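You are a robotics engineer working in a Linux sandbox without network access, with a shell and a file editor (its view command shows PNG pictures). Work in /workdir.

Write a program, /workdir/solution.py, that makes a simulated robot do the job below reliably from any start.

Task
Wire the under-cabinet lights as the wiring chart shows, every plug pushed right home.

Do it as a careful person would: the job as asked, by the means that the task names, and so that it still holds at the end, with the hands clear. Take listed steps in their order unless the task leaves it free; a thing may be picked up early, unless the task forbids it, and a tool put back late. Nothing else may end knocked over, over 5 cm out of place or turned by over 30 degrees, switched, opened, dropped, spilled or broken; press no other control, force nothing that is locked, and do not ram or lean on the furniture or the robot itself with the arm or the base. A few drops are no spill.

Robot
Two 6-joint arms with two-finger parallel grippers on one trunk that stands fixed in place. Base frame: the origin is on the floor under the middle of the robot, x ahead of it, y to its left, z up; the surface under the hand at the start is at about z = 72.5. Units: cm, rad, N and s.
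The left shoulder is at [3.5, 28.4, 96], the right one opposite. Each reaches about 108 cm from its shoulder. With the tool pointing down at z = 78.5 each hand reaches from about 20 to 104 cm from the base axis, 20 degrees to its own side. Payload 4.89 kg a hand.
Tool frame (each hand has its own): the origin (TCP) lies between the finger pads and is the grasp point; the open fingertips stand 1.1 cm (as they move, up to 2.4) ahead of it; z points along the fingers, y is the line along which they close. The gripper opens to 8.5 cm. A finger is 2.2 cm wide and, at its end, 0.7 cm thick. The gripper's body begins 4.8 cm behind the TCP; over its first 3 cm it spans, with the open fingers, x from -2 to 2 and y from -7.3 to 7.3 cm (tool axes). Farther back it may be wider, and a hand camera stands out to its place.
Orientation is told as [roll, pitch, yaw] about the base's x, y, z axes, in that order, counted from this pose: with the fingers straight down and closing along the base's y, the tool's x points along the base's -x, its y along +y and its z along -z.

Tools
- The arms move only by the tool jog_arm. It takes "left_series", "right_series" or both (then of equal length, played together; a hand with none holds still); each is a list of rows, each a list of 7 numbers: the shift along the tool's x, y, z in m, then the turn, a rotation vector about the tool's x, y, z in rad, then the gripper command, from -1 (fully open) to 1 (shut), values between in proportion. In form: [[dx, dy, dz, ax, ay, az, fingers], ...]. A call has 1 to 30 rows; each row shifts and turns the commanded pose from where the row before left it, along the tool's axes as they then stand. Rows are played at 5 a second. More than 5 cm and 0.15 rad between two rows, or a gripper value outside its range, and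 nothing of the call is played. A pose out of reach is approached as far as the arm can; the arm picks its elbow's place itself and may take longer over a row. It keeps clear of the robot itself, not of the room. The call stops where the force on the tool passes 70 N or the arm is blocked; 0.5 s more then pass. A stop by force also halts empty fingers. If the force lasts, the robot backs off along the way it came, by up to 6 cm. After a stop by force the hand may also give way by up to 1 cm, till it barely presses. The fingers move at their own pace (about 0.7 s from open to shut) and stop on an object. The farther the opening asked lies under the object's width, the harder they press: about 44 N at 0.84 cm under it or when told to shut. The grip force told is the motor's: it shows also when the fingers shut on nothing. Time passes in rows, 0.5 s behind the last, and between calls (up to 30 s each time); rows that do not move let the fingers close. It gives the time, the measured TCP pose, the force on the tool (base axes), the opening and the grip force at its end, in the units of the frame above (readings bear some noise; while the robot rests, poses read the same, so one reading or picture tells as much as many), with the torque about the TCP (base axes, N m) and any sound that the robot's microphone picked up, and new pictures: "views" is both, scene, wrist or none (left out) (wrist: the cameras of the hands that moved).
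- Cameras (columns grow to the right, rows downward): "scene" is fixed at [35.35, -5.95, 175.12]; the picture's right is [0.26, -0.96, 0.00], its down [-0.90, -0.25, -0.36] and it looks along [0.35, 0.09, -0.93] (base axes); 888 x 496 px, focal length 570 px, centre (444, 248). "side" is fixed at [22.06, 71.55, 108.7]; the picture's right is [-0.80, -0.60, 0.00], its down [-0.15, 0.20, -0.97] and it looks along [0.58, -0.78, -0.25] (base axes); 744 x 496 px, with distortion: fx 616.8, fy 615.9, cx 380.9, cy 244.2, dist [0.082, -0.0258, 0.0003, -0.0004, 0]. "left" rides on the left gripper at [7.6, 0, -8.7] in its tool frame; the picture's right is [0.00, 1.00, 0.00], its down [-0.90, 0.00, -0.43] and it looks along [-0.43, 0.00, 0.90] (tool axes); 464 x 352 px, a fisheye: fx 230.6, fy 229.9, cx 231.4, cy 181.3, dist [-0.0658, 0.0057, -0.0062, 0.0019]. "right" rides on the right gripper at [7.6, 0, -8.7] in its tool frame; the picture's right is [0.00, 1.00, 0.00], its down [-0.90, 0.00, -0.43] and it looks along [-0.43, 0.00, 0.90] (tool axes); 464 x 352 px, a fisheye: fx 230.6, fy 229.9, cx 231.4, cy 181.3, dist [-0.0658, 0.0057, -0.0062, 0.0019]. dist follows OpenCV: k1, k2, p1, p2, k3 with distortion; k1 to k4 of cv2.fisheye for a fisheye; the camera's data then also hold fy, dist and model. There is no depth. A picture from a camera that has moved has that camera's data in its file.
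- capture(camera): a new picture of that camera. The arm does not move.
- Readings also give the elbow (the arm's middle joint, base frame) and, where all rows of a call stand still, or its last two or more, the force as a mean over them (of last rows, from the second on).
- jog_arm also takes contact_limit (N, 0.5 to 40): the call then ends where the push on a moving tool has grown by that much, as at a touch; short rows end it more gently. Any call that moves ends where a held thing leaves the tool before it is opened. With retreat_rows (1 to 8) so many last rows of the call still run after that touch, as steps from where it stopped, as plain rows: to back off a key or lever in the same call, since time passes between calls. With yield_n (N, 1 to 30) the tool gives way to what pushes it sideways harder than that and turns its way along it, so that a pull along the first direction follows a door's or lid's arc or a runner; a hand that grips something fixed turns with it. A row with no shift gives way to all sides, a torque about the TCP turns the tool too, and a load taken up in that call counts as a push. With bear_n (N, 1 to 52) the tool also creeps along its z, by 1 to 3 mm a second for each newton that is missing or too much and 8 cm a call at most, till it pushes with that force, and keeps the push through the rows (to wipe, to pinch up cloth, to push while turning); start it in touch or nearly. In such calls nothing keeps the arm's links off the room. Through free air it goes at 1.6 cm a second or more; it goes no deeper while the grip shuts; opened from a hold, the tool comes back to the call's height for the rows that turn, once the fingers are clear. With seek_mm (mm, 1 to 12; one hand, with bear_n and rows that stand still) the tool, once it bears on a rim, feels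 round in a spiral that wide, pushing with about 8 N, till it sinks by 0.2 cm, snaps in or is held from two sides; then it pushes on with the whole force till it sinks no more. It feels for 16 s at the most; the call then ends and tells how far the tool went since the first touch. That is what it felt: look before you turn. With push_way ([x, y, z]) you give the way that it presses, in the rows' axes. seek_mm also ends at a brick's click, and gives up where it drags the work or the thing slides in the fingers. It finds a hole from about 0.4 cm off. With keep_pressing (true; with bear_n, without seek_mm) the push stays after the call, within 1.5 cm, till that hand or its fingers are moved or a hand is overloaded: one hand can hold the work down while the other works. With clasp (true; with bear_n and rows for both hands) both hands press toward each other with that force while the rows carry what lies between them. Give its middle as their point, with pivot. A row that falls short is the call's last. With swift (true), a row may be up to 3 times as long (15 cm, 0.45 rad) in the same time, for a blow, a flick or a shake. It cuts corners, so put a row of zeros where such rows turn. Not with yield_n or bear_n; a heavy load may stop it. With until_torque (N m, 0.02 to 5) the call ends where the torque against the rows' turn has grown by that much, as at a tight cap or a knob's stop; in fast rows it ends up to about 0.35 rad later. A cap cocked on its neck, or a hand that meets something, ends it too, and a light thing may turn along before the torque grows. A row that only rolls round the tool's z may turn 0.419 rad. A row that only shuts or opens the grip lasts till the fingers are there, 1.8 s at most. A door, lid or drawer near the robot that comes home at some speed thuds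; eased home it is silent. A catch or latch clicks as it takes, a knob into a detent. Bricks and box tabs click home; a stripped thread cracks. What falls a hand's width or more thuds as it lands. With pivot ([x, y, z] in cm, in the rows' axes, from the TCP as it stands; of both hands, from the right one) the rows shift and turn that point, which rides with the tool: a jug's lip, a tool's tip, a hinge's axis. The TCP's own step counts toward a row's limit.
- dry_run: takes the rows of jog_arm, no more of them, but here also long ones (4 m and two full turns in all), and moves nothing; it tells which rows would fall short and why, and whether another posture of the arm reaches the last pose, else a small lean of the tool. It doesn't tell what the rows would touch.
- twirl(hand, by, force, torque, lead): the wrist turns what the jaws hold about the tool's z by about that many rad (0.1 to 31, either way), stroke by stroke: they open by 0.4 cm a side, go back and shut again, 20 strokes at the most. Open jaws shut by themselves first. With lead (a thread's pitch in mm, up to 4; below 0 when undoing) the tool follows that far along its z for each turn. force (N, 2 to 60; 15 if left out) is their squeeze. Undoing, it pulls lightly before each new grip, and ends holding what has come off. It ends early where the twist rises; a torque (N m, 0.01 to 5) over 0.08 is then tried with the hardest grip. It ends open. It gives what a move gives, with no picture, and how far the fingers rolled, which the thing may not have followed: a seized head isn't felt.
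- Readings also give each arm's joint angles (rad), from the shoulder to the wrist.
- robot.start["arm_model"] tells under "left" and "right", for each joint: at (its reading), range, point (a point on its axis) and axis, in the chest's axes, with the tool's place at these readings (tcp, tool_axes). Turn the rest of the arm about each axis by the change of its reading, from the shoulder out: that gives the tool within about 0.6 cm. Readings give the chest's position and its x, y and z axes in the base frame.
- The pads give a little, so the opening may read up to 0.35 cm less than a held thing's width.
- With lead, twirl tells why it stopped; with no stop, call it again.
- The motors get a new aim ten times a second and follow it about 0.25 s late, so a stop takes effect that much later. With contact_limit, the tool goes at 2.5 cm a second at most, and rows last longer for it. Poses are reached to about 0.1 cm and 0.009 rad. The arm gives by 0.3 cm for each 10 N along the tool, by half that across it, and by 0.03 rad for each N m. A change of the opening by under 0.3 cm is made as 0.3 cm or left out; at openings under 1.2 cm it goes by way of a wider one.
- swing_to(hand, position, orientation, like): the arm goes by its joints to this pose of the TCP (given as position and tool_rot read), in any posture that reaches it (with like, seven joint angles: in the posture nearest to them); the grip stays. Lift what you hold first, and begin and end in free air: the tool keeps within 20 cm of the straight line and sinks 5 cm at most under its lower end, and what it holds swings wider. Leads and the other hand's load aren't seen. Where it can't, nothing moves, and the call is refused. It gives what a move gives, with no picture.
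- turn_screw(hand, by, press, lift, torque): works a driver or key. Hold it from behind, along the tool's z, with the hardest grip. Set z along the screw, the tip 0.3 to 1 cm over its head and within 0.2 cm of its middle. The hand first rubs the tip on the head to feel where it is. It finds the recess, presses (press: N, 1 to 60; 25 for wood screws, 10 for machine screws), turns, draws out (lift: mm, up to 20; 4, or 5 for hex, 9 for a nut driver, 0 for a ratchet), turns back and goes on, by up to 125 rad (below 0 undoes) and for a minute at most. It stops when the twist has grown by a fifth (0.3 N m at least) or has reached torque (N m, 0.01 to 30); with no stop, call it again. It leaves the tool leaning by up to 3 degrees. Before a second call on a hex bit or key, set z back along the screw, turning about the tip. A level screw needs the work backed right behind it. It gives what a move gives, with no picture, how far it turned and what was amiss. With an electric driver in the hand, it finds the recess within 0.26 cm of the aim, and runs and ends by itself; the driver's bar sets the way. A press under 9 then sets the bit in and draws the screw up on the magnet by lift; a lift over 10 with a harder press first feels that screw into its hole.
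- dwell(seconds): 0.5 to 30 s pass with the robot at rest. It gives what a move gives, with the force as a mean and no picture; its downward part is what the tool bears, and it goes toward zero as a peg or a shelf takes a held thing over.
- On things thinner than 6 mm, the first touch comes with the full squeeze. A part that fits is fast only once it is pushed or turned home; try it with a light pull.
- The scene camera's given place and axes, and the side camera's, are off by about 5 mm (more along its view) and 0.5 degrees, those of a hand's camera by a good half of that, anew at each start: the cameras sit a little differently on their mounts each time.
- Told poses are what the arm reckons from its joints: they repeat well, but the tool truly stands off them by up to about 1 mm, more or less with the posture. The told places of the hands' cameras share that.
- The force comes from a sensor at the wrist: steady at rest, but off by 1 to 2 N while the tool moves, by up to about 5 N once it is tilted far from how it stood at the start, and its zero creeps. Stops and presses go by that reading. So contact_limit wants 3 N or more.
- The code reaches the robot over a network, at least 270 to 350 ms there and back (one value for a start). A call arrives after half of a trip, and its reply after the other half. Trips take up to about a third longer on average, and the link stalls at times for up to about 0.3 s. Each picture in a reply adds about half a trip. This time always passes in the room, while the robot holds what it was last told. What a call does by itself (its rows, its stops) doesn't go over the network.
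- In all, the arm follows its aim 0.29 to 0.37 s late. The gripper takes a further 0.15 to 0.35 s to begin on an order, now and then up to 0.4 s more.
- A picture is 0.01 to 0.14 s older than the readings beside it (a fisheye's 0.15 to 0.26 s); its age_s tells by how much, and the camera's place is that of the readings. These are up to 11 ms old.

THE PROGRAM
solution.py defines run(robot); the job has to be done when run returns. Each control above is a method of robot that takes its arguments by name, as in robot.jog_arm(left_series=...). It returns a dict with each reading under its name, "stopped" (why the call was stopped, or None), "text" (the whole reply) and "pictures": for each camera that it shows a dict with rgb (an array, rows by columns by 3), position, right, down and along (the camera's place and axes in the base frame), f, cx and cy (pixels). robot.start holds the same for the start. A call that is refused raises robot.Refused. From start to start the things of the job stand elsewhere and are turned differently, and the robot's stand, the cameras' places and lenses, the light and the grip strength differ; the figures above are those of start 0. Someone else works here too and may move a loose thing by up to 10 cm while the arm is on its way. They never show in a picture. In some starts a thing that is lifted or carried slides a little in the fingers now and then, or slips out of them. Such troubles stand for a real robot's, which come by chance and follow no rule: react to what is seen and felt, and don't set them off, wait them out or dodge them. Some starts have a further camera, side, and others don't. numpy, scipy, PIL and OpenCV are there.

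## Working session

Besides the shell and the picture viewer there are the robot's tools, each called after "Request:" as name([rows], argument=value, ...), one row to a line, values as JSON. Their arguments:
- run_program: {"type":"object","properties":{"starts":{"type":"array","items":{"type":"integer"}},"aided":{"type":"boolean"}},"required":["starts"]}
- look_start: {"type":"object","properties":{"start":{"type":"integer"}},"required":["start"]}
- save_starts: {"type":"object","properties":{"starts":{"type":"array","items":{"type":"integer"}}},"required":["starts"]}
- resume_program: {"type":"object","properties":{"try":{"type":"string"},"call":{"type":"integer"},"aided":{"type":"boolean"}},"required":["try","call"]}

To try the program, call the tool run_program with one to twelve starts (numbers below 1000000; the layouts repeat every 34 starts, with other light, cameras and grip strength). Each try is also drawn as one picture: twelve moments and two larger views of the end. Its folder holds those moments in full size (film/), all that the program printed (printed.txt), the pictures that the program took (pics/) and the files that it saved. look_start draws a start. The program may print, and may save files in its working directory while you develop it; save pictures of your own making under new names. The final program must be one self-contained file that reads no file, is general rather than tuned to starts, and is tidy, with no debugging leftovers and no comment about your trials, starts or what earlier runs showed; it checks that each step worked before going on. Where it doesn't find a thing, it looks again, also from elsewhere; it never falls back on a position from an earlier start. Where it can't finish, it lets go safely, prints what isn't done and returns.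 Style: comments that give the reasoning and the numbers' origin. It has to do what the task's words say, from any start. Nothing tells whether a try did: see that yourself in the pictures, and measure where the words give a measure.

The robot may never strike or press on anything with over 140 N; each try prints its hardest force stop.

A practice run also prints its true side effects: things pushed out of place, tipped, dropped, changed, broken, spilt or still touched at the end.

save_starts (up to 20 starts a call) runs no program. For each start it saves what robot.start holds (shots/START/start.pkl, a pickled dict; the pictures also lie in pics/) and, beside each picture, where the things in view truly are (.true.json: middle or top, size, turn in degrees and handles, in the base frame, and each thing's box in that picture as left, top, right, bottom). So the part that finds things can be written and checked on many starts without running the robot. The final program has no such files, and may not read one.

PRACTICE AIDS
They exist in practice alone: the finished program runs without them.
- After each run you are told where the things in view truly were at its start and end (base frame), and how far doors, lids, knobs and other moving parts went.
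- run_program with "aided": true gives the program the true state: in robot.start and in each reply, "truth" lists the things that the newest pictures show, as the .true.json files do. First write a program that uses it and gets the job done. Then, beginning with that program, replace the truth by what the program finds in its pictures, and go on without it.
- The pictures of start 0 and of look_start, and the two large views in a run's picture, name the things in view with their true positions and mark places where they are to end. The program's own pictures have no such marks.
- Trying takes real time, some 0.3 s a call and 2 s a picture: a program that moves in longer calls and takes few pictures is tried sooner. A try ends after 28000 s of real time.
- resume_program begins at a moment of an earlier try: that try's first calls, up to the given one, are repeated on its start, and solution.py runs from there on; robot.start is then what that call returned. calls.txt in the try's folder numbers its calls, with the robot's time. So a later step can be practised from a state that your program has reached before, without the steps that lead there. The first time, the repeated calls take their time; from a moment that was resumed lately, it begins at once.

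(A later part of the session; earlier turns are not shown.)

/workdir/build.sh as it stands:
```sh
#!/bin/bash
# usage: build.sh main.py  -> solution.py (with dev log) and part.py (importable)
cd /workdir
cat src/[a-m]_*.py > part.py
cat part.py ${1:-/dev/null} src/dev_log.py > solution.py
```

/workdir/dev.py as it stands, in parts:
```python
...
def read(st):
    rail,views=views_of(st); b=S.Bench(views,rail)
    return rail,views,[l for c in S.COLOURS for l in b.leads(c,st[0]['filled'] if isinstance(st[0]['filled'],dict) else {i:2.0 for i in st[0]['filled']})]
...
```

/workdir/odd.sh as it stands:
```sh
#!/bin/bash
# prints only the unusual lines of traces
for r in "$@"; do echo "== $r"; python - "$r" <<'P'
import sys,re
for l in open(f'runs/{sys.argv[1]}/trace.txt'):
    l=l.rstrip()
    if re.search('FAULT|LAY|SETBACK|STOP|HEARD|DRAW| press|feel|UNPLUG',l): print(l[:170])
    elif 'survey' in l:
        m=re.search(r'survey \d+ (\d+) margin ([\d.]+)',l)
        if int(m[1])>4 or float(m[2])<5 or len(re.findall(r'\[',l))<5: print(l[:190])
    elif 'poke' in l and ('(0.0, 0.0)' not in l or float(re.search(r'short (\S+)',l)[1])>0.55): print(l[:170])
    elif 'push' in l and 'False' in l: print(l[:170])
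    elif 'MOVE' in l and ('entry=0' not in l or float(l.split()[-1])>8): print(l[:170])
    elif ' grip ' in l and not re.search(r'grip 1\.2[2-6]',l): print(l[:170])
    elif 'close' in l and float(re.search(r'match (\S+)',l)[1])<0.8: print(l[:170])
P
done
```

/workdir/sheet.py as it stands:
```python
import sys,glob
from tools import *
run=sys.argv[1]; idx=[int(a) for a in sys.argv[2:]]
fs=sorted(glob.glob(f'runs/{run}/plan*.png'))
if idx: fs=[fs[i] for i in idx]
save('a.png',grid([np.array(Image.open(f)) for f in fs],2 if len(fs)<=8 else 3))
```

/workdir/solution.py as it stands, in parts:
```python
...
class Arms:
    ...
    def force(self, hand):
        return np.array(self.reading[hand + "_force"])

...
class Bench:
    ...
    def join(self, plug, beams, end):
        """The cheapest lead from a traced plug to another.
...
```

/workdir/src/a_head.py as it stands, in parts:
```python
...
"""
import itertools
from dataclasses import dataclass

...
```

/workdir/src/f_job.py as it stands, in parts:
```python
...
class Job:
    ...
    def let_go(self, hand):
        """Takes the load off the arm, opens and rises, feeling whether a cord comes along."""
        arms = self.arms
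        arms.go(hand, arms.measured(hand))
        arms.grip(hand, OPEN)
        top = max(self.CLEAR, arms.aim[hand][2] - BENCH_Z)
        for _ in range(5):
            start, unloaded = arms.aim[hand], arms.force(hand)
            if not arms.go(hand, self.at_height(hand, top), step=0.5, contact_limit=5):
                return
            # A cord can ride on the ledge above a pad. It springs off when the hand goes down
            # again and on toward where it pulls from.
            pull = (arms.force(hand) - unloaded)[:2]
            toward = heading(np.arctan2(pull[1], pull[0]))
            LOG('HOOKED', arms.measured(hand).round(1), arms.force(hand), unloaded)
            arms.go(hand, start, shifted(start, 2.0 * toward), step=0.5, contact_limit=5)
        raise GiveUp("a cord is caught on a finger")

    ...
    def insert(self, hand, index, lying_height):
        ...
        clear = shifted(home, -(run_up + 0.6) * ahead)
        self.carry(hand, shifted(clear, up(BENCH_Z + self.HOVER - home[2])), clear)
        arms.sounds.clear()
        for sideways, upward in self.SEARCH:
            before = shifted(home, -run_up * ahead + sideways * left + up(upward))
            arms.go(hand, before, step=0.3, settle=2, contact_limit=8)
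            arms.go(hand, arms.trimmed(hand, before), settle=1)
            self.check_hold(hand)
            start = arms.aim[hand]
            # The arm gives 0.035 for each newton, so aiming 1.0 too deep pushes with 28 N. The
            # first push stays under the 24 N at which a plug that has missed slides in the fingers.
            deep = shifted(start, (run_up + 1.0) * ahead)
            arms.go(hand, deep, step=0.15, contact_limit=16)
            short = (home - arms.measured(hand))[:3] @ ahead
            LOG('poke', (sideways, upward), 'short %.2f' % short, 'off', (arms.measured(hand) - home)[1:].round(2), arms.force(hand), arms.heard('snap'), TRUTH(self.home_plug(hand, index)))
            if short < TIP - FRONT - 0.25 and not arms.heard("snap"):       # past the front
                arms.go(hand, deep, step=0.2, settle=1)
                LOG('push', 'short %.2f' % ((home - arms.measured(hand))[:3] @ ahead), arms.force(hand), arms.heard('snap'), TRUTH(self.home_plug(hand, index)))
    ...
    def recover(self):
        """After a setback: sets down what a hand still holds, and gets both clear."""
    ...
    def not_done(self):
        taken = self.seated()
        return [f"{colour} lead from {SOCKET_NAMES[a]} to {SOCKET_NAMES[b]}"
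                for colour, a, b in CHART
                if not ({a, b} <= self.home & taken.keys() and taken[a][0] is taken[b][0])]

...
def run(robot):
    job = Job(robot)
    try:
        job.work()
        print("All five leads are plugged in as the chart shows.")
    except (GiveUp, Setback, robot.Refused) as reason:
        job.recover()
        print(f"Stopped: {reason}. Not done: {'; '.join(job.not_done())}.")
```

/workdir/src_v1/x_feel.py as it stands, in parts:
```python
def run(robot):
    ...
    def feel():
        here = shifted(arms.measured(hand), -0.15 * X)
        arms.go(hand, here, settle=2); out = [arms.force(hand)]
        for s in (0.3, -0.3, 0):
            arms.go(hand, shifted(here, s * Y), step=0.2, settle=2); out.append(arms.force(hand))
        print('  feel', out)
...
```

Request:
resume_program(try="016_start73", call=386, aided=true)

```text
start 73: the program ran to its end; ended at 944 s after 12 calls; force stops 0; side effects: none; picture: runs/017_start73/film.png
truly, at the start (base frame, cm): black lead middle [60.5, 6.2, 72.7]; black plug middle [68.5, 11.0, 73.1], turned -78.0 degrees; black plug middle [69.8, 5.2, 73.1], turned -78.0 degrees; red lead middle [71.5, 11.5, 73.0]; red plug middle [80.7, 9.1, 73.1], turned -124.0 degrees; red plug middle [77.4, 4.1, 73.1], turned -124.0 degrees; white lead middle [70.5, -10.3, 72.7]; white plug middle [78.6, -1.7, 73.1], turned -68.0 degrees; white plug middle [82.3, -10.9, 73.1], turned -68.0 degrees; white lead middle [71.8, -21.6, 72.9]; white plug middle [83.7, -20.1, 73.1], turned -110.0 degrees; white plug middle [80.2, -29.4, 73.1], turned -110.0 degrees; white lead middle [60.7, -32.9, 72.7]; white plug middle [69.4, -24.9, 73.1], turned -72.0 degrees; white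 plug middle [72.4, -34.3, 73.1], turned -72.0 degrees
truly, at the end (base frame, cm): black lead middle [78.0, 10.1, 74.1]; black plug middle [86.7, 14.1, 75.7], turned -90.0 degrees; black plug middle [86.7, 6.5, 75.6], turned -89.0 degrees; red lead middle [77.8, -1.4, 74.2]; red plug middle [86.6, 2.5, 75.7], turned -90.0 degrees; red plug middle [86.7, -4.7, 75.7], turned -90.0 degrees; white lead middle [78.3, -23.2, 74.3]; white plug middle [86.7, -9.0, 75.7], turned -86.0 degrees; white plug middle [86.7, -35.9, 75.7], turned -94.0 degrees; white lead middle [69.0, -27.5, 72.9]; white plug middle [82.9, -22.3, 73.1], turned -80.0 degrees; white plug middle [75.4, -35.6, 73.2], turned -97.0 degrees; white lead middle [74.9, -37.0, 73.4]; white plug middle [80.1, -21.4, 73.2], turned -41.0 degrees; white plug middle [86.7, -45.5, 75.6], turned -91.0 degrees
[ 76.4 -28.3  92.5  -0.   -0.    0.9] [-0.1  0.1  0.2] ['', '', '', '', '', '', '', '']
[ 69.7 -23.9  95.5   0.    0.1   0. ] [0.4 0.3 1. ] ['', '', '', '', '', '', '', '', '']
real 48 s, cpu 0 s, surveys 0
```

```bash
cd /workdir && cat runs/017_start73/trace.txt; cat runs/017_start73/calls.txt | tail -14
```

```text
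  919 c4 HOOKED [ 75.2 -29.6  79.4  -0.   -0.    0.9] [ 6.1  1.4 -1. ] [6.2 0.9 1.9]
  927 c6 HOOKED [ 74.8 -27.8  81.   -0.   -0.    0.9] [ 5.5 -2.  -1. ] [ 3.  -1.1  1.6]
385 910.1 s jog_arm
386 912.2 s jog_arm
387 912.6 s capture
388 913.9 s jog_arm
389 915.7 s jog_arm
390 918.8 s jog_arm
391 923.0 s jog_arm
392 926.7 s jog_arm
393 931.0 s jog_arm
394 935.6 s jog_arm
395 939.9 s jog_arm
396 940.3 s capture
397 943.2 s jog_arm
398 943.5 s capture
```

Request:
resume_program(try="016_start73", call=389, aided=true)

```text
start 73: the program ran to its end; ended at 938 s after 11 calls; force stops 1, the hardest at 86 N; side effects: none; picture: runs/018_start73/film.png
truly, at the start (base frame, cm): black lead middle [60.5, 6.2, 72.7]; black plug middle [68.5, 11.0, 73.1], turned -78.0 degrees; black plug middle [69.8, 5.2, 73.1], turned -78.0 degrees; red lead middle [71.5, 11.5, 73.0]; red plug middle [80.7, 9.1, 73.1], turned -124.0 degrees; red plug middle [77.4, 4.1, 73.1], turned -124.0 degrees; white lead middle [70.5, -10.3, 72.7]; white plug middle [78.6, -1.7, 73.1], turned -68.0 degrees; white plug middle [82.3, -10.9, 73.1], turned -68.0 degrees; white lead middle [71.8, -21.6, 72.9]; white plug middle [83.7, -20.1, 73.1], turned -110.0 degrees; white plug middle [80.2, -29.4, 73.1], turned -110.0 degrees; white lead middle [60.7, -32.9, 72.7]; white plug middle [69.4, -24.9, 73.1], turned -72.0 degrees; white plug middle [72.4, -34.3, 73.1], turned -72.0 degrees
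truly, at the end (base frame, cm): black lead middle [78.0, 10.1, 74.1]; black plug middle [86.7, 14.1, 75.7], turned -90.0 degrees; black plug middle [86.7, 6.5, 75.6], turned -89.0 degrees; red lead middle [77.8, -1.4, 74.2]; red plug middle [86.6, 2.5, 75.7], turned -90.0 degrees; red plug middle [86.7, -4.7, 75.7], turned -90.0 degrees; white lead middle [78.6, -23.5, 74.8]; white plug middle [86.6, -9.0, 75.7], turned -86.0 degrees; white plug middle [86.5, -35.9, 75.8], turned -92.0 degrees; white lead middle [69.0, -27.4, 72.9]; white plug middle [82.9, -22.4, 73.1], turned -81.0 degrees; white plug middle [75.5, -35.6, 73.2], turned -99.0 degrees; white lead middle [74.9, -37.0, 73.4]; white plug middle [80.0, -21.4, 73.2], turned -42.0 degrees; white plug middle [86.7, -45.5, 75.6], turned -91.0 degrees
[ 77.8 -29.2  92.1  -0.1  -0.1   0.8] [-0.6 -0.2  0.8] ['', '', '', '', '', '', '']
[ 69.9 -24.2  94.9   0.    0.1   0. ] [ 0.5 -0.2  1.3] ['', '', '', '', '', '', '', '']
real 25 s, cpu 0 s, surveys 0
```

```bash
cd /workdir && python - <<'E'
s=open('src/f_job.py').read()
s=s.replace('''            start, unloaded = arms.aim[hand], arms.force(hand)
''','''            start = arms.aim[hand]
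''')
s=s.replace('''            pull = (arms.force(hand) - unloaded)[:2]
''','''            pull = arms.force(hand)
''')
s=s.replace("arms.force(hand), unloaded)","arms.force(hand))")
old=s[s.index("    except (GiveUp, Setback, robot.Refused) as reason:"):]
new='''    except (GiveUp, Setback, robot.Refused) as reason:
        print(f"Stopped: {reason}. Not done: {'; '.join(job.not_done())}.")
        with contextlib.suppress(GiveUp):
            job.recover()
'''
s=s.replace(old,new)
open('src/f_job.py','w').write(s)
h=open('src/a_head.py').read()
h=h.replace("import itertools\n","import contextlib\nimport itertools\n")
open('src/a_head.py','w').write(h)
E
sed -i "s/FAULT|LAY|/FAULT|HOOK|LAY|/" odd.sh; ./build.sh; grep -c FAULT solution.py; python -c "import solution"
```

```text
0
```

Request:
run_program(starts=[108,109,110,111,113,114,116,118], aided=true)

```text
start 108: the program ran to its end; ended at 605 s after 257 calls; force stops 0; side effects: none; picture: runs/019_start108/film.png
truly, at the start (base frame, cm): black lead middle [67.7, 19.6, 72.8]; black plug middle [73.9, 26.6, 73.1], turned -60.0 degrees; black plug middle [76.9, 21.4, 73.1], turned -60.0 degrees; red lead middle [61.4, 4.0, 72.7]; red plug middle [69.2, 9.5, 73.1], turned -73.0 degrees; red plug middle [71.0, 3.8, 73.1], turned -73.0 degrees; white lead middle [64.8, -13.8, 72.7]; white plug middle [75.4, -8.4, 73.1], turned -88.0 degrees; white plug middle [75.8, -18.4, 73.1], turned -88.0 degrees; white lead middle [58.8, -10.5, 72.8]; white plug middle [69.3, -5.6, 73.1], turned -88.0 degrees; white plug middle [69.8, -15.0, 73.1], turned -92.0 degrees; white lead middle [62.2, -31.1, 72.7]; white plug middle [70.1, -22.3, 73.1], turned -67.0 degrees; white plug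 middle [74.1, -31.5, 73.1], turned -67.0 degrees
truly, at the end (base frame, cm): black lead middle [73.0, 15.3, 74.2]; black plug middle [81.7, 19.1, 75.7], turned -90.0 degrees; black plug middle [81.7, 11.5, 75.7], turned -90.0 degrees; red lead middle [72.8, 3.8, 74.2]; red plug middle [81.7, 7.5, 75.7], turned -90.0 degrees; red plug middle [81.7, 0.3, 75.7], turned -90.0 degrees; white lead middle [72.6, -18.9, 73.8]; white plug middle [81.7, -7.5, 75.7], turned -90.0 degrees; white plug middle [81.7, -31.0, 75.7], turned -91.0 degrees; white lead middle [71.6, -12.6, 74.0]; white plug middle [81.7, -3.9, 75.7], turned -90.0 degrees; white plug middle [81.7, -21.5, 75.7], turned -90.0 degrees; white lead middle [74.1, -25.9, 74.4]; white plug middle [81.7, -11.1, 75.7], turned -89.0 degrees; white plug middle [81.7, -40.5, 75.7], turned -90.0 degrees; wiring chart middle [111.0, 2.0, 85.8], turned -97.0 degrees
All five leads are plugged in as the chart shows.
real 635 s, cpu 70 s, surveys 11

start 109: the program ran to its end; ended at 615 s after 255 calls; force stops 0; side effects: none; picture: runs/019_start109/film.png
truly, at the start (base frame, cm): black lead middle [61.8, 21.2, 72.8]; black plug middle [71.0, 23.1, 73.1], turned -97.0 degrees; black plug middle [70.3, 17.2, 73.1], turned -97.0 degrees; red lead middle [62.8, 10.0, 72.7]; red plug middle [72.4, 9.3, 73.1], turned -112.0 degrees; red plug middle [70.2, 3.8, 73.1], turned -112.0 degrees; white lead middle [66.3, -12.6, 72.7]; white plug middle [77.4, -8.3, 73.1], turned -94.0 degrees; white plug middle [76.7, -18.3, 73.1], turned -94.0 degrees; white lead middle [55.4, -11.7, 72.7]; white plug middle [64.6, -4.1, 73.1], turned -75.0 degrees; white plug middle [67.0, -13.7, 73.2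], turned -74.0 degrees; white lead middle [63.0, -39.0, 72.7]; white plug middle [69.7, -29.2, 73.1], turned -60.0 degrees; white plug middle [74.8, -37.8, 73.1], turned -60.0 degrees
truly, at the end (base frame, cm): black lead middle [73.1, 15.2, 74.2]; black plug middle [81.7, 19.1, 75.7], turned -90.0 degrees; black plug middle [81.7, 11.5, 75.7], turned -90.0 degrees; red lead middle [72.8, 4.0, 74.2]; red plug middle [81.7, 7.5, 75.7], turned -90.0 degrees; red plug middle [81.7, 0.3, 75.7], turned -91.0 degrees; white lead middle [73.0, -17.7, 74.2]; white plug middle [81.7, -7.5, 75.7], turned -90.0 degrees; white plug middle [81.7, -31.0, 75.7], turned -90.0 degrees; white lead middle [72.2, -14.7, 73.9]; white plug middle [81.7, -3.9, 75.7], turned -90.0 degrees; white plug middle [81.7, -21.5, 75.7], turned -90.0 degrees; white lead middle [74.3, -26.0, 74.2]; white plug middle [81.7, -11.1, 75.7], turned -90.0 degrees; white plug middle [81.7, -40.5, 75.7], turned -90.0 degrees; wiring chart middle [107.4, -10.2, 85.8], turned -96.0 degrees
All five leads are plugged in as the chart shows.
real 645 s, cpu 74 s, surveys 11

start 110: the program ran to its end; ended at 615 s after 249 calls; force stops 0; side effects: none; picture: runs/019_start110/film.png
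truly, at the start (base frame, cm): black lead middle [75.0, 30.6, 72.8]; black plug middle [83.7, 34.0, 73.1], turned -88.0 degrees; black plug middle [84.0, 28.0, 73.1], turned -88.0 degrees; red lead middle [66.5, 14.8, 72.7]; red plug middle [75.2, 18.9, 73.1], turned -83.0 degrees; red plug middle [75.9, 12.9, 73.1], turned -83.0 degrees; white lead middle [64.8, -9.8, 72.9]; white plug middle [74.3, -3.5, 73.1], turned -89.0 degrees; white plug middle [76.6, -13.7, 73.1], turned -90.0 degrees; white lead middle [65.1, -10.5, 72.8]; white plug middle [77.2, -10.0, 73.1], turned -110.0 degrees; white plug middle [73.0, -19.3, 73.1], turned -112.0 degrees; white lead middle [63.1, -33.2, 72.7]; white plug middle [72.9, -26.5, 73.1], turned -80.0 degrees; white plug middle [74.6, -36.4, 73.1], turned -80.0 degrees
truly, at the end (base frame, cm): black lead middle [78.1, 20.2, 74.2]; black plug middle [86.7, 24.1, 75.7], turned -90.0 degrees; black plug middle [86.7, 16.5, 75.7], turned -90.0 degrees; red lead middle [77.8, 8.8, 74.2]; red plug middle [86.7, 12.5, 75.7], turned -90.0 degrees; red plug middle [86.7, 5.3, 75.7], turned -90.0 degrees; white lead middle [76.6, -7.9, 73.9]; white plug middle [86.7, 1.1, 75.7], turned -90.0 degrees; white plug middle [86.7, -16.5, 75.7], turned -90.0 degrees; white lead middle [77.5, -14.1, 74.1]; white plug middle [86.7, -2.6, 75.7], turned -90.0 degrees; white plug middle [86.7, -26.0, 75.7], turned -90.0 degrees; white lead middle [79.1, -20.8, 74.5]; white plug middle [86.7, -6.1, 75.7], turned -90.0 degrees; white plug middle [86.7, -35.5, 75.7], turned -91.0 degrees; wiring chart middle [116.7, -10.1, 85.8], turned -85.0 degrees
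All five leads are plugged in as the chart shows.
real 632 s, cpu 71 s, surveys 11

start 111: the program ran to its end; ended at 707 s after 278 calls; force stops 0; side effects: none; picture: runs/019_start111/film.png
truly, at the start (base frame, cm): black lead middle [65.2, 38.1, 72.8]; black plug middle [74.5, 38.0, 73.1], turned -110.0 degrees; black plug middle [72.5, 32.3, 73.1], turned -110.0 degrees; red lead middle [72.6, 27.0, 72.7]; red plug middle [81.8, 29.7, 73.1], turned -92.0 degrees; red plug middle [81.6, 23.7, 73.1], turned -92.0 degrees; white lead middle [65.8, 7.9, 72.7]; white plug middle [75.8, 14.3, 73.1], turned -83.0 degrees; white plug middle [77.1, 4.4, 73.1], turned -83.0 degrees; white lead middle [64.1, -4.0, 72.7]; white plug middle [75.5, -0.6, 73.1], turned -98.0 degrees; white plug middle [74.1, -10.5, 73.1], turned -98.0 degrees; white lead middle [69.4, -22.5, 72.7]; white plug middle [80.1, -17.4, 73.1], turned -89.0 degrees; white plug middle [80.2, -27.4, 73.1], turned -89.0 degrees
truly, at the end (base frame, cm): black lead middle [78.1, 30.2, 74.2]; black plug middle [86.7, 34.1, 75.7], turned -90.0 degrees; black plug middle [86.7, 26.5, 75.7], turned -90.0 degrees; red lead middle [77.8, 18.8, 74.2]; red plug middle [86.7, 22.5, 75.7], turned -90.0 degrees; red plug middle [86.7, 15.3, 75.7], turned -90.0 degrees; white lead middle [76.6, 2.3, 74.0]; white plug middle [86.7, 11.1, 75.7], turned -90.0 degrees; white plug middle [86.7, -6.5, 75.7], turned -90.0 degrees; white lead middle [77.5, -4.3, 73.9]; white plug middle [86.7, 7.5, 75.7], turned -90.0 degrees; white plug middle [86.7, -16.0, 75.7], turned -90.0 degrees; white lead middle [79.1, -10.9, 74.7]; white plug middle [86.7, 3.9, 75.8], turned -90.0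 degrees; white plug middle [86.7, -25.5, 75.7], turned -90.0 degrees; wiring chart middle [116.0, 8.5, 85.8], turned -97.0 degrees
All five leads are plugged in as the chart shows.
real 705 s, cpu 79 s, surveys 12

start 113: the program ran to its end; ended at 698 s after 286 calls; force stops 0; side effects: none; picture: runs/019_start113/film.png
truly, at the start (base frame, cm): black lead middle [62.2, 16.6, 72.8]; black plug middle [70.3, 21.3, 73.1], turned -79.0 degrees; black plug middle [71.4, 15.4, 73.2], turned -78.0 degrees; red lead middle [71.5, 15.8, 72.7]; red plug middle [81.1, 14.6, 73.1], turned -115.0 degrees; red plug middle [78.5, 9.2, 73.1], turned -115.0 degrees; white lead middle [70.4, -4.8, 72.7]; white plug middle [78.8, 3.6, 73.1], turned -69.0 degrees; white plug middle [82.2, -5.8, 73.1], turned -71.0 degrees; white lead middle [68.7, -10.1, 72.9]; white plug middle [80.6, -10.5, 73.2], turned -117.0 degrees; white plug middle [75.9, -19.5, 73.1], turned -116.0 degrees; white lead middle [66.6, -32.1, 72.7]; white plug middle [77.2, -26.7, 73.1], turned -88.0 degrees; white plug middle [77.6, -36.7, 73.1], turned -88.0 degrees
truly, at the end (base frame, cm): black lead middle [78.1, 20.7, 74.2]; black plug middle [86.7, 24.1, 75.7], turned -90.0 degrees; black plug middle [86.7, 16.5, 75.7], turned -90.0 degrees; red lead middle [77.8, 8.8, 74.1]; red plug middle [86.7, 12.5, 75.7], turned -90.0 degrees; red plug middle [86.7, 5.3, 75.7], turned -90.0 degrees; white lead middle [76.6, -7.7, 74.0]; white plug middle [86.7, 1.1, 75.7], turned -90.0 degrees; white plug middle [86.7, -16.5, 75.7], turned -90.0 degrees; white lead middle [77.5, -14.2, 73.9]; white plug middle [86.7, -2.5, 75.7], turned -90.0 degrees; white plug middle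 [86.7, -26.0, 75.7], turned -90.0 degrees; white lead middle [79.0, -20.8, 74.6]; white plug middle [86.7, -6.1, 75.7], turned -90.0 degrees; white plug middle [86.6, -35.5, 75.7], turned -90.0 degrees; wiring chart middle [112.9, -6.9, 85.8], turned -93.0 degrees
Trying again: a finger came down on something.
Trying again: the fingers did not close on it alone.
All five leads are plugged in as the chart shows.
real 685 s, cpu 85 s, surveys 13

start 114: the program ran to its end; ended at 680 s after 282 calls; force stops 0; side effects: none; picture: runs/019_start114/film.png
truly, at the start (base frame, cm): black lead middle [74.5, 15.7, 72.8]; black plug middle [79.5, 23.6, 73.1], turned -51.0 degrees; black plug middle [83.3, 18.9, 73.1], turned -51.0 degrees; red lead middle [62.6, 1.1, 72.9]; red plug middle [71.9, 3.5, 73.1], turned -93.0 degrees; red plug middle [71.5, -2.4, 73.2], turned -92.0 degrees; white lead middle [71.4, 1.9, 72.7]; white plug middle [83.1, 3.7, 73.1], turned -106.0 degrees; white plug middle [80.3, -5.9, 73.1], turned -106.0 degrees; white lead middle [71.6, -16.9, 72.7]; white plug middle [83.4, -15.2, 73.1], turned -107.0 degrees; white plug middle [80.5, -24.8, 73.1], turned -107.0 degrees; white lead middle [68.9, -42.6, 72.7]; white plug middle [76.0, -33.0, 73.1], turned -61.0 degrees; white plug middle [80.8, -41.8, 73.1], turned -61.0 degrees
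truly, at the end (base frame, cm): black lead middle [78.1, 15.2, 74.2]; black plug middle [86.7, 19.1, 75.7], turned -90.0 degrees; black plug middle [86.7, 11.5, 75.7], turned -90.0 degrees; red lead middle [77.8, 3.9, 74.2]; red plug middle [86.7, 7.5, 75.7], turned -90.0 degrees; red plug middle [86.7, 0.3, 75.7], turned -90.0 degrees; white lead middle [76.6, -12.6, 74.2]; white plug middle [86.7, -3.9, 75.7], turned -90.0 degrees; white plug middle [86.7, -21.5, 75.7], turned -90.0 degrees; white lead middle [77.9, -20.4, 74.2]; white plug middle [86.7, -7.5, 75.7], turned -90.0 degrees; white plug middle [86.7, -31.0, 75.7], turned -90.0 degrees; white lead middle [79.5, -24.9, 74.7]; white plug middle [86.7, -11.1, 75.7], turned -91.0 degrees; white plug middle [86.7, -40.5, 75.7], turned -91.0 degrees; wiring chart middle [114.3, -15.6, 85.8], turned -85.0 degrees
All five leads are plugged in as the chart shows.
real 717 s, cpu 82 s, surveys 12

start 116: the program ran to its end; ended at 642 s after 259 calls; force stops 0; side effects: none; picture: runs/019_start116/film.png
truly, at the start (base frame, cm): black lead middle [74.5, 24.9, 72.8]; black plug middle [82.5, 29.8, 73.1], turned -78.0 degrees; black plug middle [83.8, 23.9, 73.1], turned -78.0 degrees; red lead middle [66.5, 12.2, 72.7]; red plug middle [74.1, 18.1, 73.1], turned -71.0 degrees; red plug middle [76.1, 12.4, 73.1], turned -71.0 degrees; white lead middle [72.0, -12.9, 72.7]; white plug middle [81.1, -5.2, 73.1], turned -75.0 degrees; white plug middle [83.7, -14.9, 73.1], turned -75.0 degrees; white lead middle [61.0, -9.7, 72.7]; white plug middle [70.2, -2.2, 73.1], turned -76.0 degrees; white plug middle [72.6, -11.8, 73.1], turned -76.0 degrees; white lead middle [71.6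, -29.5, 72.7]; white plug middle [81.8, -23.3, 73.1], turned -84.0 degrees; white plug middle [82.9, -33.2, 73.1], turned -84.0 degrees
truly, at the end (base frame, cm): black lead middle [78.1, 20.2, 74.2]; black plug middle [86.7, 24.1, 75.7], turned -90.0 degrees; black plug middle [86.7, 16.5, 75.7], turned -90.0 degrees; red lead middle [77.8, 8.8, 74.1]; red plug middle [86.7, 12.5, 75.7], turned -90.0 degrees; red plug middle [86.7, 5.3, 75.7], turned -90.0 degrees; white lead middle [77.5, -14.5, 73.9]; white plug middle [86.7, -2.5, 75.7], turned -90.0 degrees; white plug middle [86.7, -26.0, 75.7], turned -90.0 degrees; white lead middle [76.6, -7.7, 74.1]; white plug middle [86.7, 1.1, 75.7], turned -90.0 degrees; white plug middle [86.7, -16.5, 75.7], turned -90.0 degrees; white lead middle [79.3, -21.1, 74.2]; white plug middle [86.7, -6.2, 75.7], turned -89.0 degrees; white plug middle [86.7, -35.5, 75.7], turned -90.0 degrees; wiring chart middle [113.9, -2.0, 85.8], turned -81.0 degrees
All five leads are plugged in as the chart shows.
real 648 s, cpu 75 s, surveys 11

start 118: the program ran to its end; ended at 654 s after 255 calls; force stops 0; side effects: none; picture: runs/019_start118/film.png
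truly, at the start (base frame, cm): black lead middle [64.6, 27.6, 72.8]; black plug middle [73.7, 25.3, 73.1], turned -123.0 degrees; black plug middle [70.4, 20.3, 73.1], turned -123.0 degrees; red lead middle [70.4, 12.0, 72.7]; red plug middle [76.5, 19.4, 73.1], turned -58.0 degrees; red plug middle [79.7, 14.4, 73.1], turned -58.0 degrees; white lead middle [67.9, 0.4, 72.8]; white plug middle [77.6, 7.2, 73.1], turned -80.0 degrees; white plug middle [79.4, -2.7, 73.1], turned -80.0 degrees; white lead middle [65.8, -7.1, 72.7]; white plug middle [74.3, 1.3, 73.1], turned -70.0 degrees; white plug middle [77.7, -8.1, 73.1], turned -70.0 degrees; white lead middle [68.7, -28.4, 72.7]; white plug middle [80.2, -25.7, 73.1], turned -102.0 degrees; white plug middle [78.2, -35.5, 73.1], turned -102.0 degrees
truly, at the end (base frame, cm): black lead middle [78.1, 20.3, 74.2]; black plug middle [86.7, 24.1, 75.7], turned -90.0 degrees; black plug middle [86.7, 16.5, 75.7], turned -90.0 degrees; red lead middle [77.8, 8.9, 74.2]; red plug middle [86.7, 12.5, 75.7], turned -90.0 degrees; red plug middle [86.7, 5.3, 75.7], turned -90.0 degrees; white lead middle [77.3, -9.5, 73.8]; white plug middle [86.7, 1.1, 75.7], turned -90.0 degrees; white plug middle [86.7, -16.5, 75.7], turned -90.0 degrees; white lead middle [77.6, -13.7, 74.1]; white plug middle [86.7, -2.5, 75.7], turned -90.0 degrees; white plug middle [86.7, -26.0, 75.7], turned -90.0 degrees; white lead middle [79.3, -20.8, 74.0]; white plug middle [86.7, -6.1, 75.7], turned -90.0 degrees; white plug middle [86.7, -35.5, 75.7], turned -90.0 degrees; wiring chart middle [114.8, -3.6, 85.8], turned -84.0 degrees
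All five leads are plugged in as the chart shows.
real 663 s, cpu 75 s, surveys 11
```

```bash
cd /workdir; ./odd.sh $(cd runs; ls -d 019_*)
```

```text
== 019_start108
  312 c145 MOVE red [70.  10.4 73.1] 1.0 -> 2 left Grasp(entry=-1, aside=0.0, exit=-2.0, cost=(0.9824317860542511)) sure 36 cost 2.3
  542 c243 MOVE white [ 70.3 -15.7  73. ] 0.11 -> 7 right Grasp(entry=1, aside=0.0, exit=1, cost=(2.3)) sure 38 cost 3.5
== 019_start109
  222 c103 grip 1.20 [71.48  1.05 74.95 -0.   -0.   -0.88] [-0.5 -0.4  0.2] 24.8 err(0.17 -0.07 0.05 a-0 tilt 90)
  460 c202 grip 1.20 [64.37 -4.17 74.96  0.   -0.    0.8 ] [ 0.2 -0.9  0. ] 24.9 err(-0.05 -0.09 0.05 a-0 tilt 90)
== 019_start110
  220 c100 grip 1.20 [ 72.98 -19.33  74.98   0.     0.    -0.81] [-0.2 -0.3  0.1] 40.1 err(0.03 -0.02 0.05 a0 tilt 90)
== 019_start111
  111 c54 grip 1.20 [76.93  4.22 74.95  0.    0.    0.1 ] [0.7 1.1 0.9] 36.7 err(0.07 -0.10 0.05 a0 tilt 90)
  235 c103 grip 1.20 [81.77 29.19 74.99  0.   -0.01  0.62] [ 0.8 -0.3  0.8] 37.3 err(-0.08 -0.04 0.05 a-0 tilt 90)
  357 c151 grip 1.20 [75.86 38.34 75.   -0.01  0.    0.98] [ 0.1 -0.4  0.5] 37.1 err(-0.15 -0.06 0.05 a0 tilt 90)
  578 c240 MOVE white [ 80.2 -17.4  73.3] 0.02 -> 6 right Grasp(entry=-1, aside=-0.35, exit=-1, cost=(0.9273630676155556)) sure 39 cost 5.5
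  608 c250 LAY [78.9  1.3 73.2]
  668 c273 grip 1.20 [78.27  1.   74.97  0.   -0.    0.58] [0.5 0.1 0.5] 36.3 err(-0.10 0.07 -0.15 a-2 tilt 83)
== 019_start113
  216 c100 grip 1.20 [78.87  8.04 75.05  0.   -0.   -0.3 ] [-0.3 -1.5 -0.2] 27.5 err(0.17 0.01 0.05 a-0 tilt 90)
  312 c140 MOVE black [74.1  9.8 73.2] -0.11 -> 1 left Grasp(entry=2, aside=0.0, exit=2, cost=(2.6)) sure 32 cost 3.8
  328 c145 SETBACK a finger came down on something
  589 c252 MOVE black [74.5 10.  73.1] -1.06 -> 1 left Grasp(entry=-4, aside=0.0, exit=-5.5, cost=(2.7)) sure 33 cost 8.9
  613 c260 grip 0.69 [74.31 10.35 75.02  0.    0.   -1.08] [-0.5 -0.7 -0.3] 27.4 err(-2.42 0.20 -0.05 a3 tilt 86)
  613 c260 SETBACK the fingers did not close on it alone
== 019_start114
  232 c106 grip 1.20 [79.1  23.58 74.92  0.    0.    0.74] [-0.1 -0.4  0. ] 42.6 err(-0.04 0.08 0.05 a-0 tilt 90)
  327 c148 MOVE red [72.6 -2.1 73.1] -1.23 -> 3 left Grasp(entry=-1, aside=0.0, exit=-2.0, cost=(1.8)) sure 34 cost 3.2
  350 c156 grip 1.20 [72.5  -1.76 74.87  0.    0.   -1.22] [-0.2 -0.2  0.2] 43.1 err(-0.30 0.03 0.05 a-0 tilt 90)
  512 c225 MOVE white [ 80.7 -24.9  73.1] -0.15 -> 8 right Grasp(entry=1, aside=0.35, exit=1, cost=(1.8444510435161017)) sure 19 cost 3.1
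  573 c251 MOVE white [83.2  3.7 73.3] 0.85 -> 4 right Grasp(entry=0, aside=0.0, exit=0, cost=(17.698436707186826)) sure 42 cost 18.7
  573 c251 DRAW [77.9 -2.  73.2] 0.74 Grasp(entry=0, aside=0.0, exit=-0.5, cost=(0.0)) by 8.6
  599 c258 grip 0.28 [77.69 -2.19 74.91  0.    0.    0.74] [ 0.  -0.8  0.7] 43.1 err(-7.55 -0.29 0.06 a-4 tilt 90)
== 019_start116
  512 c219 MOVE white [ 73.1 -12.2  73.1] -0.59 -> 7 right Grasp(entry=1, aside=-0.35, exit=1, cost=(1.579834151649508)) sure 40 cost 2.9
  576 c245 MOVE white [81.1 -5.3 73.2] 0.51 -> 5 right Grasp(entry=-2, aside=0.35, exit=-2, cost=(1.485441978563369)) sure 6 cost 2.3
== 019_start118
  613 c249 grip 1.21 [75.01  2.65 75.02  0.01  0.    0.9 ] [ 0.  -0.2 -0.1] 27.7 err(0.01 0.03 0.05 a0 tilt 90)
```

```bash
cd /workdir && grep -n "" runs/019_start113/trace.txt | sed -n '25,75p' | cut -c1-190; python sheet.py 019_start113 4 5 6 10 11 12
```

```text
25:  216 c100 grip 1.20 [78.87  8.04 75.05  0.   -0.   -0.3 ] [-0.3 -1.5 -0.2] 27.5 err(0.17 0.01 0.05 a-0 tilt 90)
26:  232 c105 poke (0.0, 0.0) short -0.13 off [-0.06  0.    0.    0.   -0.  ] [-2.3 -3.4  0.5] True err(0.05 0.04 0.06 a-0 tilt 90)
27:  250 c114 survey 4 4 margin 33.6 b4[.89 .90] r10[.95@2+0.1 .95@3+0.1] w5[.94@4+0.0 .95@7+0.1] w5[.96 .96] w4[.94 .95]
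28:  250 c115 MOVE black [70.5 21.4 73. ] 0.36 -> 0 left Grasp(entry=0, aside=0.0, exit=0, cost=(0.0)) sure 34 cost 3.3
29:  260 c118 close [70.58 21.41 73.15] 0.36 moved [0.04 0.05 0.14] match 0.96 err(0.30 0.01 0.05 a0 tilt 90)
30:  268 c121 touch 74.94
31:  271 c123 grip 1.23 [70.22 21.26 74.99  0.    0.    0.35] [ 0.3 -0.6  0.2] 27.6 err(0.20 0.01 0.05 a0 tilt 90)
32:  291 c129 poke (0.0, 0.0) short 0.25 off [-0.07 -0.01  0.    0.01 -0.  ] [ 1.2 -1.2  0.3] False err(0.47 0.04 0.06 a-0 tilt 90)
33:  293 c130 push short -0.18 [-23.8  -0.9   4.5] True err(0.07 0.04 0.06 a-0 tilt 90)
34:  312 c139 survey 5 4 margin 31.7 b4[.90 .66@0-0.1] r10[.95@2+0.2 .95@3+0.1] w4[.94@4-0.0 .95@7-0.1] w5[.95 .96] w4[.94 .96]
35:  312 c140 MOVE black [74.1  9.8 73.2] -0.11 -> 1 left Grasp(entry=2, aside=0.0, exit=2, cost=(2.6)) sure 32 cost 3.8
36:  323 c143 close [74.12  9.82 73.15] -0.12 moved [ 0.04  0.03 -0.03] match 0.93 err(0.20 0.14 -0.05 a-4 tilt 88)
37:  328 c145 touch 75.74
38:  328 c145 SETBACK a finger came down on something
39:  350 c158 survey 6 4 margin 39.9 b4[.91 .65@0-0.1] r11[.95@2+0.1 .94@3+0.0] w5[.93@4-0.1 .94@7-0.1] w4[.95 .96] w5[.95 .95]
40:  350 c159 MOVE white [ 80.4 -10.8  73.2] -0.27 -> 5 right Grasp(entry=0, aside=0.0, exit=0, cost=(0.0)) sure 44 cost 6.1
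41:  363 c162 close [ 80.47 -10.88  73.15] -0.26 moved [ 0.03 -0.08 -0.02] match 0.97 err(0.08 -0.06 0.05 a-0 tilt 90)
42:  371 c165 touch 74.88
43:  374 c167 grip 1.23 [ 80.12 -10.73  74.95   0.     0.    -0.26] [-0.3  0.8 -0.1] 27.8 err(0.08 -0.03 0.05 a-0 tilt 90)
44:  391 c172 poke (0.0, 0.0) short -0.10 off [ 0.07  0.01 -0.    0.01  0.  ] [-1.4  1.  -0.6] True err(-0.04 -0.08 0.13 a0 tilt 90)
45:  409 c181 survey 7 4 margin 12.8 b5[.92 .66@0-0.1] r10[.95@3+0.1 .95@2+0.1] w5[.95@7-0.1 .94@4+0.0] w5[.97 .95@5+0.0] w4[.95 .97]
46:  409 c182 MOVE white [ 76.2 -19.7  73.2] -0.62 -> 8 right Grasp(entry=0, aside=0.0, exit=0, cost=(0.0)) sure 13 cost 4.1
47:  421 c185 close [ 76.15 -19.74  73.15] -0.62 moved [-0.01 -0.03 -0.08] match 0.95 err(0.12 -0.09 0.05 a-1 tilt 90)
48:  428 c188 touch 74.88
49:  432 c190 grip 1.23 [ 75.81 -19.47  74.97   0.    -0.    -0.62] [ 0.2  0.2 -0.3] 27.2 err(0.05 0.05 0.05 a-0 tilt 90)
50:  449 c195 poke (0.0, 0.0) short -0.10 off [ 0.08  0.01  0.    0.01 -0.  ] [-0.6  1.1  0.3] True err(-0.03 -0.08 0.13 a0 tilt 90)
51:  466 c204 survey 8 4 margin 32.2 b5[.91 .65@0-0.1] r10[.95@2+0.2 .95@3+0.1] w5[.93@4+0.0 .95@7-0.1] w4[.95@5+0.0 .96@8+0.0] w4[.95 .96]
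52:  466 c205 MOVE white [ 77.6 -36.7  73.5] 0.02 -> 9 right Grasp(entry=0, aside=0.0, exit=0, cost=(0.0)) sure 40 cost 2.9
53:  480 c208 close [ 77.77 -36.74  73.15] 0.03 moved [ 0.18  0.01 -0.36] match 0.96 err(0.17 -0.04 0.05 a-0 tilt 90)
54:  487 c211 touch 74.89
55:  491 c213 grip 1.23 [ 77.41 -36.77  74.93   0.    -0.     0.04] [ 0.2  0.1 -0.7] 27.6 err(0.07 0.06 0.05 a-0 tilt 90)
56:  507 c218 poke (0.0, 0.0) short -0.03 off [0.06 0.01 0.   0.   0.  ] [ 6.3  1.7 -1.5] True err(0.08 -0.08 0.13 a0 tilt 90)
57:  524 c227 survey 9 4 margin 42.7 b5[.92 .65@0-0.1] r10[.95@2+0.1 .95@3+0.0] w5[.94@4-0.0 .95@7+0.0] w5[.94@5+0.0 .95@8-0.0] w4[.94 .94@9-0.1]
58:  524 c228 MOVE white [ 77.3 -26.7  73.3] 0.06 -> 6 right Grasp(entry=0, aside=0.0, exit=0, cost=(0.0)) sure 43 cost 1.6
59:  538 c231 close [ 77.48 -26.62  73.15] 0.07 moved [ 0.15  0.09 -0.18] match 0.96 err(0.28 -0.05 0.05 a1 tilt 90)
60:  545 c234 touch 74.87
61:  549 c236 grip 1.23 [ 77.09 -26.68  74.99   0.    -0.     0.07] [ 0.5  1.  -0.1] 27.9 err(0.09 0.06 0.05 a0 tilt 90)
62:  572 c242 poke (0.0, 0.0) short -0.21 off [ 0.08  0.    0.    0.01 -0.  ] [-1.1  0.3 -0.3] True err(-0.04 -0.08 0.13 a0 tilt 89)
63:  589 c251 survey 10 4 margin 33.1 b5[.65@0-0.1 .91] r10[.95@2+0.2 .95@3+0.0] w5[.94@4-0.0 .95@7+0.0] w5[.95@5+0.0 .95@8-0.1] w4[.92@9-0.0 .94@6+0.1]
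64:  589 c252 MOVE black [74.5 10.  73.1] -1.06 -> 1 left Grasp(entry=-4, aside=0.0, exit=-5.5, cost=(2.7)) sure 33 cost 8.9
65:  600 c255 close [74.56  9.93 73.15] -1.07 moved [ 0.05 -0.04  0.01] match 0.95 err(0.14 0.11 -0.05 a-0 tilt 87)
66:  608 c258 touch 74.92
67:  613 c260 grip 0.69 [74.31 10.35 75.02  0.    0.   -1.08] [-0.5 -0.7 -0.3] 27.4 err(-2.42 0.20 -0.05 a3 tilt 86)
68:  613 c260 SETBACK the fingers did not close on it alone
69:  636 c273 survey 11 4 margin 32.6 b4[.90 .67@0-0.1] r10[.95@2+0.2 .94@3+0.0] w5[.94@4+0.0 .92@7-0.0] w5[.95@5+0.1 .96@8-0.0] w4[.94@9-0.0 .95@6+0.1]
70:  636 c274 MOVE black [75.5  8.  73.1] -1.08 -> 1 left Grasp(entry=0, aside=0.35, exit=0, cost=(0.35)) sure 33 cost 1.5
71:  648 c277 close [75.57  7.98 73.15] -1.07 moved [ 0.07 -0.02  0.01] match 0.95 err(0.10 0.14 -0.05 a-0 tilt 88)
72:  655 c280 touch 74.94
73:  659 c282 grip 1.23 [75.35  8.35 75.04  0.    0.   -1.07] [ 0.2 -1.5 -0.2] 28.2 err(-0.05 0.05 -0.05 a-0 tilt 88)
74:  677 c288 poke (0.0, 0.0) short 0.39 off [-0.07  0.03 -0.    0.   -0.  ] [ 1.5 -2.7 -1. ] False err(0.36 0.04 -0.04 a-0 tilt 88)
75:  680 c289 push short -0.13 [-24.4  -1.    3.3] True err(0.06 0.04 0.06 a-0 tilt 90)
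```

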